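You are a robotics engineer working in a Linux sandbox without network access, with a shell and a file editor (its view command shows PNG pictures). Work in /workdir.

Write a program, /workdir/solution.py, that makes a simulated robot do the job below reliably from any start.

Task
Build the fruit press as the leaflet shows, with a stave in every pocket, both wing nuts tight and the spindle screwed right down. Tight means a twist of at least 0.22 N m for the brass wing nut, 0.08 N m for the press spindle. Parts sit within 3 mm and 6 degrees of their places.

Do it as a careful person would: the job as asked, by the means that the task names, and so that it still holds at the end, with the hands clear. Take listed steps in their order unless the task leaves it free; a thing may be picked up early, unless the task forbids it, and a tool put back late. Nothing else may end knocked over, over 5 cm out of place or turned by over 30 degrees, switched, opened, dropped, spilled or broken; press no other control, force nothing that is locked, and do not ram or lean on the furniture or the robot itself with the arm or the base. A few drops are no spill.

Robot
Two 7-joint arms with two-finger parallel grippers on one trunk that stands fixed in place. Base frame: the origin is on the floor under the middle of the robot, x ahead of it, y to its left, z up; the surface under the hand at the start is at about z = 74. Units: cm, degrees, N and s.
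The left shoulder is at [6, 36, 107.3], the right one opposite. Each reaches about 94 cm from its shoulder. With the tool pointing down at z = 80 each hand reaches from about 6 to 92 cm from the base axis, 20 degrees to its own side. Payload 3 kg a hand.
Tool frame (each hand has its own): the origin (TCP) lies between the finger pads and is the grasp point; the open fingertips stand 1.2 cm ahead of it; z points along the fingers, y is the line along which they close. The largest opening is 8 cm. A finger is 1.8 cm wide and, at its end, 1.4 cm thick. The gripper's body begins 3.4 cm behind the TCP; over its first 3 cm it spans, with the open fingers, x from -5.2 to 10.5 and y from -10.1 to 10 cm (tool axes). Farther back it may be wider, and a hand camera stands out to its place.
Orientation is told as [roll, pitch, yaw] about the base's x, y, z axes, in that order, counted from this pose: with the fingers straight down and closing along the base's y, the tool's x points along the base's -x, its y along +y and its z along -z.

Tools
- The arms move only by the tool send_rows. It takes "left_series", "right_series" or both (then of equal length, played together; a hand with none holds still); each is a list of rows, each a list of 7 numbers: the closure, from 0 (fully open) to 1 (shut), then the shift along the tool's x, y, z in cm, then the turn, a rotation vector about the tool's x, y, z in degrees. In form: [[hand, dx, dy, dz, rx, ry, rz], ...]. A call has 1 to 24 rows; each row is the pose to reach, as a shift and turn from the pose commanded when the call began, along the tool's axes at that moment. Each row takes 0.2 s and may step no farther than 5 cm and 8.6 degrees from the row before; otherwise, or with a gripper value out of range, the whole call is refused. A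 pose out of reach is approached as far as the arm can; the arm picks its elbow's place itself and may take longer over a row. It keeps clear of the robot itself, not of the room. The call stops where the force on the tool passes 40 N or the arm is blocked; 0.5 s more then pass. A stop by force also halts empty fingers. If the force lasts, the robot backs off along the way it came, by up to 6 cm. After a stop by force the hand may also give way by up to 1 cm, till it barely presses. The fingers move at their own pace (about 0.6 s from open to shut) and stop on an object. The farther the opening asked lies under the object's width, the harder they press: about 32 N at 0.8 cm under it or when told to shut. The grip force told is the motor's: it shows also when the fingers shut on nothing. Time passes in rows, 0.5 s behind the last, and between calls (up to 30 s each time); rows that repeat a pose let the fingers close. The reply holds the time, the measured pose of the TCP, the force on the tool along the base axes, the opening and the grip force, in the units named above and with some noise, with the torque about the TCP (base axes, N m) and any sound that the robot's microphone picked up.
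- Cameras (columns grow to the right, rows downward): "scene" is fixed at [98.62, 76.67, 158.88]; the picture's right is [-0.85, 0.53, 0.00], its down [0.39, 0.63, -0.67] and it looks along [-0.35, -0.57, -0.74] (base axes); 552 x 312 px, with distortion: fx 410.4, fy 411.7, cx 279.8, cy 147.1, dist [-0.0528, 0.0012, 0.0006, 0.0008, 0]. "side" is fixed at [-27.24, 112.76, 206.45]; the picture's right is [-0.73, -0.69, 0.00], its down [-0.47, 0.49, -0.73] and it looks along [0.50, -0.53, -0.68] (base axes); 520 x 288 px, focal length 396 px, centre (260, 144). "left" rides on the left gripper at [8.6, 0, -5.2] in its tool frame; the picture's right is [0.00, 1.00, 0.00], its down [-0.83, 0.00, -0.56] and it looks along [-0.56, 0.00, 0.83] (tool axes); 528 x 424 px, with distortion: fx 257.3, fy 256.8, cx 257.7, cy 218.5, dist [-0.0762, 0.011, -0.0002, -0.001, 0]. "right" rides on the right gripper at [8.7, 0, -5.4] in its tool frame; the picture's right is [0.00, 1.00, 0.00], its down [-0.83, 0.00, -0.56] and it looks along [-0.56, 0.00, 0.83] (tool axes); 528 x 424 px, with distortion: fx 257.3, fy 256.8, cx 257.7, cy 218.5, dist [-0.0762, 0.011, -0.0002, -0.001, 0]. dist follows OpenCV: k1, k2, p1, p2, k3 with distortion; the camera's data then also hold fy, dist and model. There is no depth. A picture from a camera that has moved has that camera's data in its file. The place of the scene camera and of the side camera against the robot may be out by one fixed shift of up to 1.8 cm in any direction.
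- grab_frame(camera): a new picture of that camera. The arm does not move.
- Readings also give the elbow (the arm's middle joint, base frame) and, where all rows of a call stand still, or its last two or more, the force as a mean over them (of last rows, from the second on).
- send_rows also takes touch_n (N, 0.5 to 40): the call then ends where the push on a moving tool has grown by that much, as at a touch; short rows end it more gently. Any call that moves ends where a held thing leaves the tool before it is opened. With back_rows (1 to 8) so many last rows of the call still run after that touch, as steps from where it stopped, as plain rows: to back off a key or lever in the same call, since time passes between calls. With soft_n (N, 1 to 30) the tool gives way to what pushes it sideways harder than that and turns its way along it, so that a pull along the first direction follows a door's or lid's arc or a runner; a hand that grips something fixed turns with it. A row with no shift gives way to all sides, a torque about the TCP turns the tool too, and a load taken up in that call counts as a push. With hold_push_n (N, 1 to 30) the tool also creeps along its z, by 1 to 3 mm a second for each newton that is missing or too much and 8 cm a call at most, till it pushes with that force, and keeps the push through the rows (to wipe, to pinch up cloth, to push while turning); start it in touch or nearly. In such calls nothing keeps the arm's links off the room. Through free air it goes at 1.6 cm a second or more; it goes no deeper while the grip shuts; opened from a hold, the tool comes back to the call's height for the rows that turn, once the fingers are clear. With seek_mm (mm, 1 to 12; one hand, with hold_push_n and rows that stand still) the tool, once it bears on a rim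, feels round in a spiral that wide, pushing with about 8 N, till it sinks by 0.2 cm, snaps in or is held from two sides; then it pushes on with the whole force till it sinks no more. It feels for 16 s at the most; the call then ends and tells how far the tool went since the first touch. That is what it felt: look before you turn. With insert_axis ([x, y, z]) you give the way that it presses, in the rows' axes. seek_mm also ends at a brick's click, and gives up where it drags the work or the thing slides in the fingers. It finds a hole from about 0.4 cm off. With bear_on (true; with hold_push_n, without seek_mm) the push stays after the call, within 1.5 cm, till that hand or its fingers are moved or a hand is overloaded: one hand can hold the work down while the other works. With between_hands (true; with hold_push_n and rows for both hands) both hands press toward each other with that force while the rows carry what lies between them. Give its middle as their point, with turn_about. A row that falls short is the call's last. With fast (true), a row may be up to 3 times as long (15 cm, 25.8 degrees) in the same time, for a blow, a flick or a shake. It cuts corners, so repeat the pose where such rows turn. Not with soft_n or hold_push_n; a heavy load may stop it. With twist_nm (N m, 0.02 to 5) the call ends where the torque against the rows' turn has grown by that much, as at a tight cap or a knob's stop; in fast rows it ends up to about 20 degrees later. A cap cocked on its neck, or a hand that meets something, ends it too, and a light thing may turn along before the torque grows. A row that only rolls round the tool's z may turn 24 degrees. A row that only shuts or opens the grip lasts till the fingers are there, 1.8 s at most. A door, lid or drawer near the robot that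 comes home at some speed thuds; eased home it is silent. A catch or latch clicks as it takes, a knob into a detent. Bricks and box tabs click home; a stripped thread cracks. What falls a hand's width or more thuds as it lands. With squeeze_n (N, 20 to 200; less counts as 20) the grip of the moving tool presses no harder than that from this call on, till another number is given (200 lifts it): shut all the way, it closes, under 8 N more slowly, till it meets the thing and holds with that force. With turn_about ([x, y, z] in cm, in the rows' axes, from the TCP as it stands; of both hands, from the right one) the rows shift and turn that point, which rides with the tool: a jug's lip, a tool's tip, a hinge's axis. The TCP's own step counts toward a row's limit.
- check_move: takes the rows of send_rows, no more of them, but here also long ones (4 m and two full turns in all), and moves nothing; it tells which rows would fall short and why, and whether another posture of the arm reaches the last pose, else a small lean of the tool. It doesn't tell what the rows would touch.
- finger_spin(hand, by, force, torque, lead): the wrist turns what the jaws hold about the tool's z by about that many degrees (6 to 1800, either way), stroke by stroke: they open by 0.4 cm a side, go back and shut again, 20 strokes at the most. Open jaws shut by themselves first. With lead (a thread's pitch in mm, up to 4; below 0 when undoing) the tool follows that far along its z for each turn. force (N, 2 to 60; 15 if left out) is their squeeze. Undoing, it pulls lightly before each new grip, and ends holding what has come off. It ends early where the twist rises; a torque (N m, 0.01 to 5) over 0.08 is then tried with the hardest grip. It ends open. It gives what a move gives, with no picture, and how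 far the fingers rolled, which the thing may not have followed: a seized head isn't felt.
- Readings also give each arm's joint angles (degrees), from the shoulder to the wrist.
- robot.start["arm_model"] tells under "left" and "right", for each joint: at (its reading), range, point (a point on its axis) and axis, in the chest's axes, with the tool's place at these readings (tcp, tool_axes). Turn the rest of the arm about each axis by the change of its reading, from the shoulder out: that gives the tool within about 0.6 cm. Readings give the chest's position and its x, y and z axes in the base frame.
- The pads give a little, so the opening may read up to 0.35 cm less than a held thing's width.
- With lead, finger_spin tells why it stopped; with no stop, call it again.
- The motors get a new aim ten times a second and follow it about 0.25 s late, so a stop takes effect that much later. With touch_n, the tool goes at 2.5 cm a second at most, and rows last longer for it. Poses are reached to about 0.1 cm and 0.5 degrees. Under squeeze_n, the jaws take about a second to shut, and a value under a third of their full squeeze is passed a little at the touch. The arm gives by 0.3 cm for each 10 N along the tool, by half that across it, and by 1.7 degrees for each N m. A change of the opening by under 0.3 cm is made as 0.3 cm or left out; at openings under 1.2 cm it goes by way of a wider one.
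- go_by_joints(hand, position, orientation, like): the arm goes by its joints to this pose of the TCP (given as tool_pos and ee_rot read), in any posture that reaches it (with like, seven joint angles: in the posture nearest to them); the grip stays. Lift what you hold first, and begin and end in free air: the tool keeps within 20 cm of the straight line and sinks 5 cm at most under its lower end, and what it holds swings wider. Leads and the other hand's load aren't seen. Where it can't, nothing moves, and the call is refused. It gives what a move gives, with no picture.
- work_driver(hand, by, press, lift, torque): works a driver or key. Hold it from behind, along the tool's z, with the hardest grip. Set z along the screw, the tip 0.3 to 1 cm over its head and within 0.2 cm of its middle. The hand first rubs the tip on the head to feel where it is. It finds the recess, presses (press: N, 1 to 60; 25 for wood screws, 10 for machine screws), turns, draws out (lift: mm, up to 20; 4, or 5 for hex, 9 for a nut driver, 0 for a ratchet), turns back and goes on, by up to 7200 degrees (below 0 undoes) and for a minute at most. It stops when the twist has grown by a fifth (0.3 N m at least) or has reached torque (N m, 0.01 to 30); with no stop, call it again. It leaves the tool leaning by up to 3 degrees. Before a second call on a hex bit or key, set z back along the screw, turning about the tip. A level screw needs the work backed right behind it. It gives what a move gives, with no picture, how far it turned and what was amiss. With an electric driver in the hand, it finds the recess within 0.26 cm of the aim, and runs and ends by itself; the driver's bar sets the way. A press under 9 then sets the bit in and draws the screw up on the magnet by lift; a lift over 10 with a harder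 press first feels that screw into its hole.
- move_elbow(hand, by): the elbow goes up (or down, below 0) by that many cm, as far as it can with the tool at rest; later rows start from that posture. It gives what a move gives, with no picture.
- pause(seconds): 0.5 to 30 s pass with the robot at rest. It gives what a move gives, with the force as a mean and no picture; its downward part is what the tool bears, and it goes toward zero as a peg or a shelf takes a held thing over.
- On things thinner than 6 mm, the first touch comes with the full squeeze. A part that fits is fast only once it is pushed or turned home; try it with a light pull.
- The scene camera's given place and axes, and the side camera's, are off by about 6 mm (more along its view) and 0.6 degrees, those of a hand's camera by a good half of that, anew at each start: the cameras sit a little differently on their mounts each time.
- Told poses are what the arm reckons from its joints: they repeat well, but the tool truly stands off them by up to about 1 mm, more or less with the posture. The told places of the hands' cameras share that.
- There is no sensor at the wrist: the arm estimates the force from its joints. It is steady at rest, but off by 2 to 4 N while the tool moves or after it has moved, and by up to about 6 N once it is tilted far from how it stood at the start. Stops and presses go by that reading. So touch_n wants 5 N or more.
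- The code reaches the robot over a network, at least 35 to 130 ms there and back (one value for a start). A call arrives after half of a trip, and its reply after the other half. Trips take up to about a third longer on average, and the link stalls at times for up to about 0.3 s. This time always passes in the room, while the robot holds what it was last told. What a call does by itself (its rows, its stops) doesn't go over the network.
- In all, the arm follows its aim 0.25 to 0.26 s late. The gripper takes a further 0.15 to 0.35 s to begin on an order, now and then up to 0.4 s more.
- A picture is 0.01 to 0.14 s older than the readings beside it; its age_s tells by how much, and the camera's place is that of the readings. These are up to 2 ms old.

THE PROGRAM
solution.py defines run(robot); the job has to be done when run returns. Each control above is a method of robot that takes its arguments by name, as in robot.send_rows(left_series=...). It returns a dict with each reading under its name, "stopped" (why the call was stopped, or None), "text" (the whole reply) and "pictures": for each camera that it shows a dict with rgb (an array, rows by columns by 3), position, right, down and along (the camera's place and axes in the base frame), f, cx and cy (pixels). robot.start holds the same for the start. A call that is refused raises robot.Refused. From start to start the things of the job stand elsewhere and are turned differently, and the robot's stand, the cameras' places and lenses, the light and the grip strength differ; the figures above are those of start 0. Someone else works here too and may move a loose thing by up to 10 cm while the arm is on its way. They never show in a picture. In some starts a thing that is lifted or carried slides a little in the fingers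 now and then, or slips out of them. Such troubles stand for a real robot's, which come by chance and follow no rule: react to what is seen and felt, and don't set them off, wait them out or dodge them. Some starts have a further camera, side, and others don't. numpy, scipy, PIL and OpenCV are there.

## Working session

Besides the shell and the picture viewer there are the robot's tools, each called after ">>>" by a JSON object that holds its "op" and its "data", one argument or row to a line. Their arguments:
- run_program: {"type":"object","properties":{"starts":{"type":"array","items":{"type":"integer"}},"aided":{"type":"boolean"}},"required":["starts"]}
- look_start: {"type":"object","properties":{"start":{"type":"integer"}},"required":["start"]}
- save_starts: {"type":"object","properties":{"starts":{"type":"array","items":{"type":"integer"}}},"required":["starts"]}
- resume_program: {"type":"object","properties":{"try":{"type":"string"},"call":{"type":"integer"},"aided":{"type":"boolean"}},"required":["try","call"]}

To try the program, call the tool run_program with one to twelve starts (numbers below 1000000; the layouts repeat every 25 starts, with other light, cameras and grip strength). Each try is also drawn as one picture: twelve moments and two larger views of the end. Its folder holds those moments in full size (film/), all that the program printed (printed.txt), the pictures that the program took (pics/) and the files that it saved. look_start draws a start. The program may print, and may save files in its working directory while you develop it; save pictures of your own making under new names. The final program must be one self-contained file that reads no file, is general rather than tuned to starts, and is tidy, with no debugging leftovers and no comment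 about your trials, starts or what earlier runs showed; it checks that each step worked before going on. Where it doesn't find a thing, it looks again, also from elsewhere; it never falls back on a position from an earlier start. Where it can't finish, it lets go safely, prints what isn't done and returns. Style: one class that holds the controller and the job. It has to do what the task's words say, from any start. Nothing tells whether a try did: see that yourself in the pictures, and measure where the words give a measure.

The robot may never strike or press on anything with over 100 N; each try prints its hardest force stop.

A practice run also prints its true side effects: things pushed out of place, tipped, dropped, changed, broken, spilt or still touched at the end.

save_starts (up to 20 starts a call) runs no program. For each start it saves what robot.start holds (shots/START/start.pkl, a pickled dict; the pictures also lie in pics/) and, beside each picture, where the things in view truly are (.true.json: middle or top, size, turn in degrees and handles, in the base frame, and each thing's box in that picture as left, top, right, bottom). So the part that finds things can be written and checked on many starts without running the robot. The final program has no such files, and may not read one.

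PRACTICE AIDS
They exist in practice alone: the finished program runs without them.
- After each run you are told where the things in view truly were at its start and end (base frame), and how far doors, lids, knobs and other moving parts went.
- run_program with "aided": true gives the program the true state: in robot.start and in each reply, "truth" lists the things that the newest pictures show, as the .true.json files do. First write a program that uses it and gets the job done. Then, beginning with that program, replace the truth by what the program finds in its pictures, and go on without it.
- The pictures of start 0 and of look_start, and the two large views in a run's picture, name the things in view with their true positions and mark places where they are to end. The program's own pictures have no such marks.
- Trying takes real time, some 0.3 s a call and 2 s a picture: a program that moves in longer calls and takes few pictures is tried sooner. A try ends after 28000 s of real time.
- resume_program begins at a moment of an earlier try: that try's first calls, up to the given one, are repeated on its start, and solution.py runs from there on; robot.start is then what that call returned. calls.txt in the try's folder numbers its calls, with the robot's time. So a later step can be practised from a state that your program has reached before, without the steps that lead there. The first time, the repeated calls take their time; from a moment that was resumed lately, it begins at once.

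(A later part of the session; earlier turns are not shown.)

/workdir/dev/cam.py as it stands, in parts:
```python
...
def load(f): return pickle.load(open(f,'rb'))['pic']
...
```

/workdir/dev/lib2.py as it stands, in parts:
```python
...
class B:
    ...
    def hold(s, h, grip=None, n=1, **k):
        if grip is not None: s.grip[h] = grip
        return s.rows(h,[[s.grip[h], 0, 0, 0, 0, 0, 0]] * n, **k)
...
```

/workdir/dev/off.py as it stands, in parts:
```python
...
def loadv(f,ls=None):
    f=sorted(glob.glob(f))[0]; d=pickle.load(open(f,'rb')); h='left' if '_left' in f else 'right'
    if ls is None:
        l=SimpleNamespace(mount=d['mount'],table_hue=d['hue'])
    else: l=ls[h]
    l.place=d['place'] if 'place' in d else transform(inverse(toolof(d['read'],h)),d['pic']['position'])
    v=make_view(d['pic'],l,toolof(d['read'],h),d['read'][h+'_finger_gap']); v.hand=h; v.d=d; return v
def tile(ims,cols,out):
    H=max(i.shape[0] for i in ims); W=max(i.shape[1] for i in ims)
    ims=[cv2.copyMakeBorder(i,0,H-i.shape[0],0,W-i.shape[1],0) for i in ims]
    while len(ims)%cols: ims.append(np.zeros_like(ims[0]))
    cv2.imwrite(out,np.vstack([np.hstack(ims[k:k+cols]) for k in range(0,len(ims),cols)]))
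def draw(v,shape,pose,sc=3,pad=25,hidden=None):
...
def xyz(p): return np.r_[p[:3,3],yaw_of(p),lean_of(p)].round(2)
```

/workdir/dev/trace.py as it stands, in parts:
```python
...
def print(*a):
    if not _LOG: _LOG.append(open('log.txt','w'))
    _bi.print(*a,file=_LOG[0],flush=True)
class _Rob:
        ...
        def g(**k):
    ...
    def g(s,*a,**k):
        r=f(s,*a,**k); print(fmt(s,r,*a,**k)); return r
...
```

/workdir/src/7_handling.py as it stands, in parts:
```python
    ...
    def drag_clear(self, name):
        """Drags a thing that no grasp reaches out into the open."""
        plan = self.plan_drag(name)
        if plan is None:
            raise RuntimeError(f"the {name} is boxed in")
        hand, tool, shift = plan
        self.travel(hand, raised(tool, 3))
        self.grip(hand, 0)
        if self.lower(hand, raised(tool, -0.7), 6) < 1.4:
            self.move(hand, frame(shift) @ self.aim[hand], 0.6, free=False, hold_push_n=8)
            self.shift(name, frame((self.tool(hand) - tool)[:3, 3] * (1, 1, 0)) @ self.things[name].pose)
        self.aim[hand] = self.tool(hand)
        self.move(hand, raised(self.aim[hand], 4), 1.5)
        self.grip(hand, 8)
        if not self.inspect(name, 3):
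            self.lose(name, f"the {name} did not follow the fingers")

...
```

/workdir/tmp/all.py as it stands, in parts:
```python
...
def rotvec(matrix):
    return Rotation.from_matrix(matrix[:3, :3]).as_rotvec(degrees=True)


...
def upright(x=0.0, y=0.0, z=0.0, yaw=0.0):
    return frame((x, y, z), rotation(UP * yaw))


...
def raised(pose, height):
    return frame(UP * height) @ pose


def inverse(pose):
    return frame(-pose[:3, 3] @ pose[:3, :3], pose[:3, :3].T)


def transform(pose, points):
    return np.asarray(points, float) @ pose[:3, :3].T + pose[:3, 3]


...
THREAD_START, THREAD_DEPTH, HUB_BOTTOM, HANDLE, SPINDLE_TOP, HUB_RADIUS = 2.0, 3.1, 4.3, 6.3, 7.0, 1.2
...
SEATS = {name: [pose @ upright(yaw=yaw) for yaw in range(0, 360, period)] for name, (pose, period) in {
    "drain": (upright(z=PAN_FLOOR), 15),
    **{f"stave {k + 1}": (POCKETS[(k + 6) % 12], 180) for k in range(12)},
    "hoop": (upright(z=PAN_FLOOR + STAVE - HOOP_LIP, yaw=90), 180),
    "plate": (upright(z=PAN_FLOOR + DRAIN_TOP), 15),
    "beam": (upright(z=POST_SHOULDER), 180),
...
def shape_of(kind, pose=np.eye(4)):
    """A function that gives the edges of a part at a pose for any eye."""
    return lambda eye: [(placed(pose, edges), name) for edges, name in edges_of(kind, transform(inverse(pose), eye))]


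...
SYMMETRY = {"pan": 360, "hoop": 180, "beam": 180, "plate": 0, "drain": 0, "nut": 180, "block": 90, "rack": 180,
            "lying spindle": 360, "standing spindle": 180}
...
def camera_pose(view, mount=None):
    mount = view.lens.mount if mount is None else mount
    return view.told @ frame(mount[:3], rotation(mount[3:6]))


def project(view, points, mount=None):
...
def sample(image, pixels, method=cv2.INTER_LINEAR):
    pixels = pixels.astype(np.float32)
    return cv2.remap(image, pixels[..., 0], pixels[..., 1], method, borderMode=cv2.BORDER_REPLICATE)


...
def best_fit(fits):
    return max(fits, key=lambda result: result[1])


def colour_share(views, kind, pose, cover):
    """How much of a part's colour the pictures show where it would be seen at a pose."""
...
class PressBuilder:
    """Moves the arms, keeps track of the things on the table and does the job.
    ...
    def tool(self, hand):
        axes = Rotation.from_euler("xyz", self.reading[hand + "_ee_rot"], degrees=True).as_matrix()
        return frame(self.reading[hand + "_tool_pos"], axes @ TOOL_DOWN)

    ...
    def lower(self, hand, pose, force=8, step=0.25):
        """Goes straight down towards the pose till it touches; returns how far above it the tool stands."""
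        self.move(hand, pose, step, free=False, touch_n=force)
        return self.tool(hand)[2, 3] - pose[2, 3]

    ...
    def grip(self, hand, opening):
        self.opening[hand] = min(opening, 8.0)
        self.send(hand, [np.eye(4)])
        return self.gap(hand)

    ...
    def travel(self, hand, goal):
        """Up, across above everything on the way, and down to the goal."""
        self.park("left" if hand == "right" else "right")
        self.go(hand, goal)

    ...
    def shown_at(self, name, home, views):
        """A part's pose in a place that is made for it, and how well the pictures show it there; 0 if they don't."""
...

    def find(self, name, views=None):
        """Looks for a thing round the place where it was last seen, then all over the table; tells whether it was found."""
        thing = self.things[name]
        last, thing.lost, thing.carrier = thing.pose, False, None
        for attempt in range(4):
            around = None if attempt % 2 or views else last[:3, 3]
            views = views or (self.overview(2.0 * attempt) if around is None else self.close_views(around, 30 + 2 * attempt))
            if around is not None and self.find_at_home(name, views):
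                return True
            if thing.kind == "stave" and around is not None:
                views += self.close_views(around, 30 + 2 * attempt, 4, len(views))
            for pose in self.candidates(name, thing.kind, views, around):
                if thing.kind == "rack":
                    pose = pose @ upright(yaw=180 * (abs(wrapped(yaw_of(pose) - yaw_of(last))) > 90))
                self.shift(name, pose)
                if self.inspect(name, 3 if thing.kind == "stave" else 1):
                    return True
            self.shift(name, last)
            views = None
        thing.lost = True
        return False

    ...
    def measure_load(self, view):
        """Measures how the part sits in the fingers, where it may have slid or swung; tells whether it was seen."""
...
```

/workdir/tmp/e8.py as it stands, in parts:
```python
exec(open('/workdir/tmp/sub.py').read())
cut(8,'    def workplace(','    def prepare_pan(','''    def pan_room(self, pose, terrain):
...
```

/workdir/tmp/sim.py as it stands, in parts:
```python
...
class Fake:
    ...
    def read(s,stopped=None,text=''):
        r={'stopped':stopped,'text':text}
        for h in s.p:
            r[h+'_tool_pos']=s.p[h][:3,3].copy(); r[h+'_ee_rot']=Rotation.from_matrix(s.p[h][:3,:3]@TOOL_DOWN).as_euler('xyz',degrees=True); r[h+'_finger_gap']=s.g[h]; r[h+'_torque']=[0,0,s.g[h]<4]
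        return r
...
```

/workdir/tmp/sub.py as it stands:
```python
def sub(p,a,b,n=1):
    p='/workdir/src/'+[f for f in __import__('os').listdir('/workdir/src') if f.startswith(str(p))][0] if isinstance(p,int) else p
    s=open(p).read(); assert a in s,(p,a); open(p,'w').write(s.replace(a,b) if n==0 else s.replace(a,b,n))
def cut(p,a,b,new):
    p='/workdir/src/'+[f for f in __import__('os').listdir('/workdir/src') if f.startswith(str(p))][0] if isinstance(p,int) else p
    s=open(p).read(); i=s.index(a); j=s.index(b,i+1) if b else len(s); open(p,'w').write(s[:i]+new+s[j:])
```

```bash
cd /workdir; python3 - <<'E'
exec(open('/workdir/tmp/sub.py').read())
sub(7,'''        self.travel(hand, raised(tool, 3))
        self.grip(hand, 0)
        if self.lower(hand, raised(tool, -0.7), 6) < 1.4:''','''        self.travel(hand, raised(tool, 1.5))
        self.grip(hand, 0)
        if self.lower(hand, raised(tool, -0.7), 6, 0.1) < 1.4:''')
sub(6,'''    def find(self, name, views=None):''','''    def find_ajar(self, name, views):
        """Tells whether one of the flat parts rests on the press, aslant or beside its seat."""
        thing = self.things[name]
        seat = self.things["pan"].pose @ SEATS[name][0]
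        cover = self.cover(seat, name)
        pose, share, _ = best_fit(fit(views, shape_of(thing.kind), raised(seat, height), (1, 1, 1, 8, 8, 8 * bool(SYMMETRY[thing.kind])),
                                      (18, 13, 9, 7, 5, 3, 2), cover=cover) for height in (0.5, 1.5, 2.5))
        found = share > 0.6 and colour_share(views, thing.kind, pose, cover) > 0.4
        if found:
            thing.pose = pose
        return found

    def find(self, name, views=None):''')
sub(6,'''            if thing.kind == "stave" and around is not None:''','''            if around is not None and name in ("drain", "hoop", "plate", "beam") and self.find_ajar(name, views):
                return True
            if thing.kind == "stave" and around is not None:''')
E
cat > tmp/u8.py <<'E'
exec(open('/workdir/dev/off.py').read())
b=PressBuilder.__new__(PressBuilder); _f=fit
def fit(*a,**k):
    r=_f(*a,**k); print('  ',round(r[1],2),xyz(r[0])); return r
for ns in ((92,),(92,93),(106,107),(107,108)):
    V=[loadv(f'runs/037_start4/v{n:03d}*') for n in ns]; b.things=V[0].d['things']; b.load=V[0].d['load']; b.reading=V[0].d['read']
    print(ns,[(t['centre'],t['tilt']) for t in V[0].d['truth'] if 'hoop' in t['name']],b.shown_at('hoop',b.things['hoop'].pose,V)[1],b.find_ajar('hoop',V))
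E
python3 tmp/u8.py
```

```text
   0.1 [  64.71    2.91   84.6  -158.34    0.  ]
   0.85 [  64.29    2.84   85.41 -159.03   10.9 ]
   0.85 [  64.29    2.84   85.41 -159.03   10.9 ]
   0.85 [  64.29    2.84   85.41 -159.03   10.92]
(92,) [([64.1, 2.8, 85.9], 10)] 0.0 True
   0.09 [  64.72    2.91   84.6  -158.34    0.  ]
   0.77 [  64.32    2.85   85.3  -159.18   10.87]
   0.77 [  64.32    2.85   85.3  -159.18   10.87]
   0.77 [  64.32    2.85   85.29 -159.17   10.86]
(92, 93) [([64.1, 2.8, 85.9], 10)] 0.0 True
   0.0 [  64.97    2.93   84.6  -158.53    0.  ]
   0.0 [  64.97    2.93   85.1  -158.53    0.  ]
   0.0 [  64.97    2.93   86.1  -158.53    0.  ]
   0.0 [  64.97    2.93   87.1  -158.53    0.  ]
(106, 107) [([64.1, 2.9, 85.9], 10)] 0.0 False
   0.0 [  64.97    2.93   84.6  -158.53    0.  ]
   0.0 [  64.97    2.93   85.1  -158.53    0.  ]
   0.0 [  64.97    2.93   86.1  -158.53    0.  ]
   0.0 [  64.97    2.93   87.1  -158.53    0.  ]
(107, 108) [([64.1, 2.9, 85.9], 10)] 0.0 False
```

```bash
cd /workdir; cat > tmp/u9.py <<'E'
exec(open('/workdir/dev/off.py').read())
H=pickle.load(open('tmp/held.pkl','rb')); b=PressBuilder.__new__(PressBuilder); _f=fit; S=[]; ims=[]
def fit(*a,**k):
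    r=_f(*a,**k); S.append(round(r[1],2)); return r
for f,name,lo in H:
    if sys.argv[1] not in name or '034_' in f: continue
    v=loadv(f); b.load=v.d['load']; b.things=v.d['things']; h0=b.load.hold.copy(); S.clear()
    b.load.grasp=getattr(b.load,"grasp",SimpleNamespace(fits=abs(h0[2,2])>.9))
    if b.load.grasp.fits!=(len(sys.argv)<3): continue
    ok=b.measure_load(v); h=b.load.hold
    print(f[5:-4],ok,h0[:3,3].round(2),h[:3,3].round(2),rotvec(h@inverse(h0)).round(1),S,lo)
    if len(ims)<8: ims.append(cv2.resize(draw(v,shape_of(b.things[name].kind),v.tool@h,sc=2)[::-1,::-1],(400,400)))
tile(ims,4,'tmp/a.png')
E
python3 tmp/u9.py spindle | cut -c1-170
```

```text
036_start13/v086_right True [0.02 0.   6.48] [-0.38  0.06  6.97] [-0.5  0.   2.5] [0.57, 0.81, 0.59, 0.59, 0.61, 0.47, 0.54] -0.08
036_start14/v085_right True [-0.02  0.    6.49] [-0.31 -0.02  6.8 ] [0.5 0.4 0.1] [0.67, 0.54, 0.75, 0.41, 0.44, 0.35, 0.41] 0.03 
036_start15/v089_right False [0.01 0.   6.54] [0.01 0.   6.54] [0. 0. 0.] [0.39, 0.42, 0.34, 0.43, 0.42, 0.42, 0.45] 0.57 
036_start16/v072_right True [0.06 0.   6.47] [-0.06  0.07  6.63] [-0.4  1.5 -0.4] [0.63, 0.67, 0.66, 0.49, 0.44, 0.35, 0.37] 1.09 
036_start17/v081_right True [0.02 0.   6.56] [-0.48 -0.03  7.05] [ 0.3 -0.3  0.2] [0.68, 0.61, 0.72, 0.55, 0.53, 0.53, 0.45] 0.05 
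036_start19/v088_right True [-0.02  0.    6.54] [-0.35 -0.01  6.85] [ 0.4 -0.4 -0.9] [0.75, 0.67, 0.76, 0.56, 0.54, 0.49, 0.53] 0.04 
036_start20/v083_right True [-0.04  0.    6.46] [-0.27  0.01  6.76] [0.2 0.4 0.3] [0.78, 0.73, 0.81, 0.51, 0.55, 0.48, 0.44] -0.04
036_start21/v084_right True [0.02 0.   6.49] [-0.27  0.02  6.81] [-0.   0.  -0.1] [0.66, 0.58, 0.71, 0.58, 0.56, 0.52, 0.52] 
036_start22/v080_left True [0.07 0.   6.51] [-0.25  0.02  6.83] [ 0.2  0.6 -0.7] [0.78, 0.82, 0.78, 0.81, 0.59, 0.4, 0.59] 1.53 
036_start23/v096_right True [0.01 0.   6.53] [-0.38  0.01  6.89] [ 0.1 -0.1  0.1] [0.77, 0.73, 0.78, 0.56, 0.49, 0.53, 0.41] 0.04 
036_start24/v080_right True [0.1  0.   6.64] [-0.31  0.03  6.99] [ 0.1 -0.2  0.3] [0.67, 0.68, 0.7, 0.41, 0.57, 0.36, 0.45] 0.04 
037_start10/v118_right True [-0.03  0.    6.49] [-0.48 -0.02  6.83] [ 0.5 -0.5 -0. ] [0.64, 0.62, 0.66, 0.37, 0.45, 0.3, 0.35] 0.06 
037_start11/v165_right True [-0.02  0.    6.51] [-0.43  0.05  6.99] [-0.6  0.3 -0.4] [0.67, 0.7, 0.67, 0.41, 0.48, 0.46, 0.34] 0.01 
037_start7/v165_left True [-0.02  0.    6.55] [-0.2  -0.01  6.83] [0.4 0.7 0.6] [0.71, 0.69, 0.69, 0.64, 0.5, 0.37, 0.49] 0.06 
037_start9/v159_right True [0.02 0.   6.53] [-0.51 -0.    6.71] [ 0.  -1.7 -0.1] [0.67, 0.67, 0.72, 0.74, 0.54, 0.45, 0.55] 3.12 
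```

View /workdir/tmp/a.png

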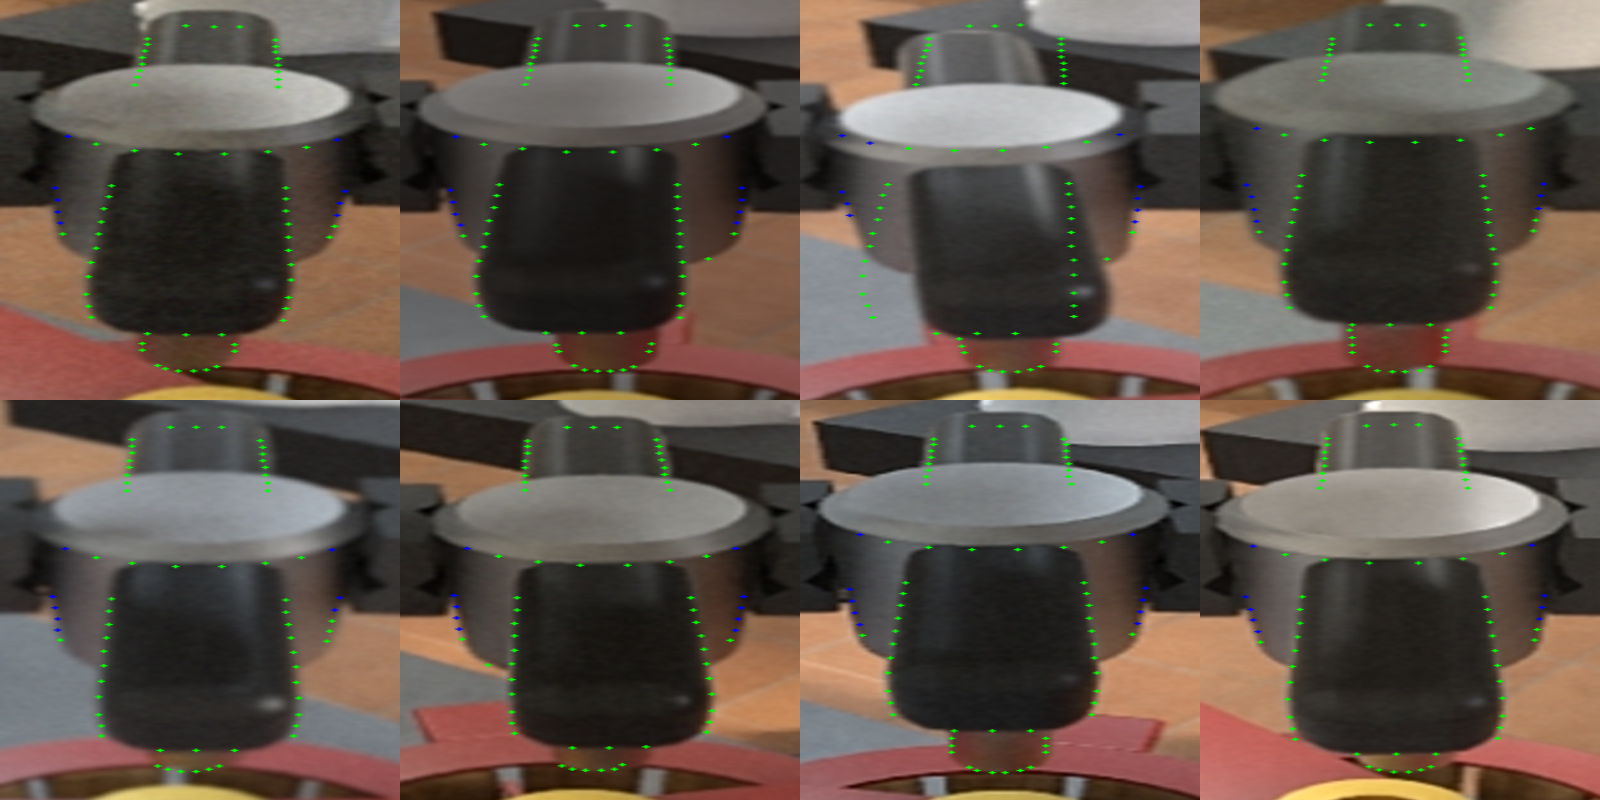

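```bash
cd /workdir; cat > tmp/u10.py <<'E'
exec(open('/workdir/dev/off.py').read())
H=pickle.load(open('tmp/held.pkl','rb')); ims=[]; R=[]
for f,name,lo in H:
    if 'spindle' not in name: continue
    v=loadv(f); L=v.d['load']; h0=L.hold
    if abs(h0[2,2])<.9: continue
    p=best_fit(fit([v],shape_of('spindle',h0@upright(yaw=y)),v.tool,(0,0.05,0,0,0,5),(9,7,5,4),v.tool[:3,:3])+(y,) for y in (0,-7,7))
    pose=p[0]@h0@upright(yaw=p[3]); eye=transform(inverse(pose),camera_pose(v)[:3,3]); s=np.sign(eye[0])
    def scan(P,vals,ch='any'):
        px=project(v,transform(pose,P)); g=abs(gaussian_filter1d(sample(v.rgb,px[None],cv2.INTER_CUBIC)[0],2,axis=0,order=1)).sum(1); return vals[g.argmax()]
    ws=np.arange(.42,.8,.005); row=[]
    for x in (3.2*s,-3.2*s): row.append(np.mean([scan(np.c_[0*ws+x,k*ws,0*ws+HANDLE],ws) for k in (1,-1)]))
    ls=np.arange(3.2,4.8,.01)
    row+= [scan(np.c_[s*ls,0*ls,0*ls+HANDLE-.6],ls),scan(np.c_[-s*ls,0*ls,0*ls+HANDLE+.6],ls)]
    rs=np.arange(1.05,1.4,.005); row.append(np.mean([scan(np.c_[0*rs+s*.16,k*rs,0*rs+4.9],rs) for k in (1,-1)]))
    rs=np.arange(.6,1.4,.005); row.append(scan(np.c_[-s*rs,0*rs,0*rs+7],rs))
    R.append(row)
    if len(ims)<2: ims.append(cv2.resize(draw(v,shape_of('spindle'),pose,sc=4)[::-1,::-1],(500,700)))
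R=np.array(R); print('near w, far w, near end, far end, hub r, top far r'); print(np.median(R,0),np.percentile(R,75,0)-np.percentile(R,25,0),len(R))
for f in ('runs/037_start18/v116*','runs/037_start6/v031*'):
    v=loadv(f); im=v.rgb[::-1,::-1,::-1].astype(np.uint8); c=(230,200) if '18' in f else (215,260); ims.append(cv2.resize(im[c[1]-80:c[1]+80,c[0]-65:c[0]+65],None,fx=4,fy=4,interpolation=cv2.INTER_CUBIC))
tile(ims,4,'tmp/a.png')
E
python3 tmp/u10.py
```

```text
near w, far w, near end, far end, hub r, top far r
[0.608 0.648 4.59  4.1   1.185 1.355] [0.015 0.03  0.235 0.08  0.027 0.213] 23
```

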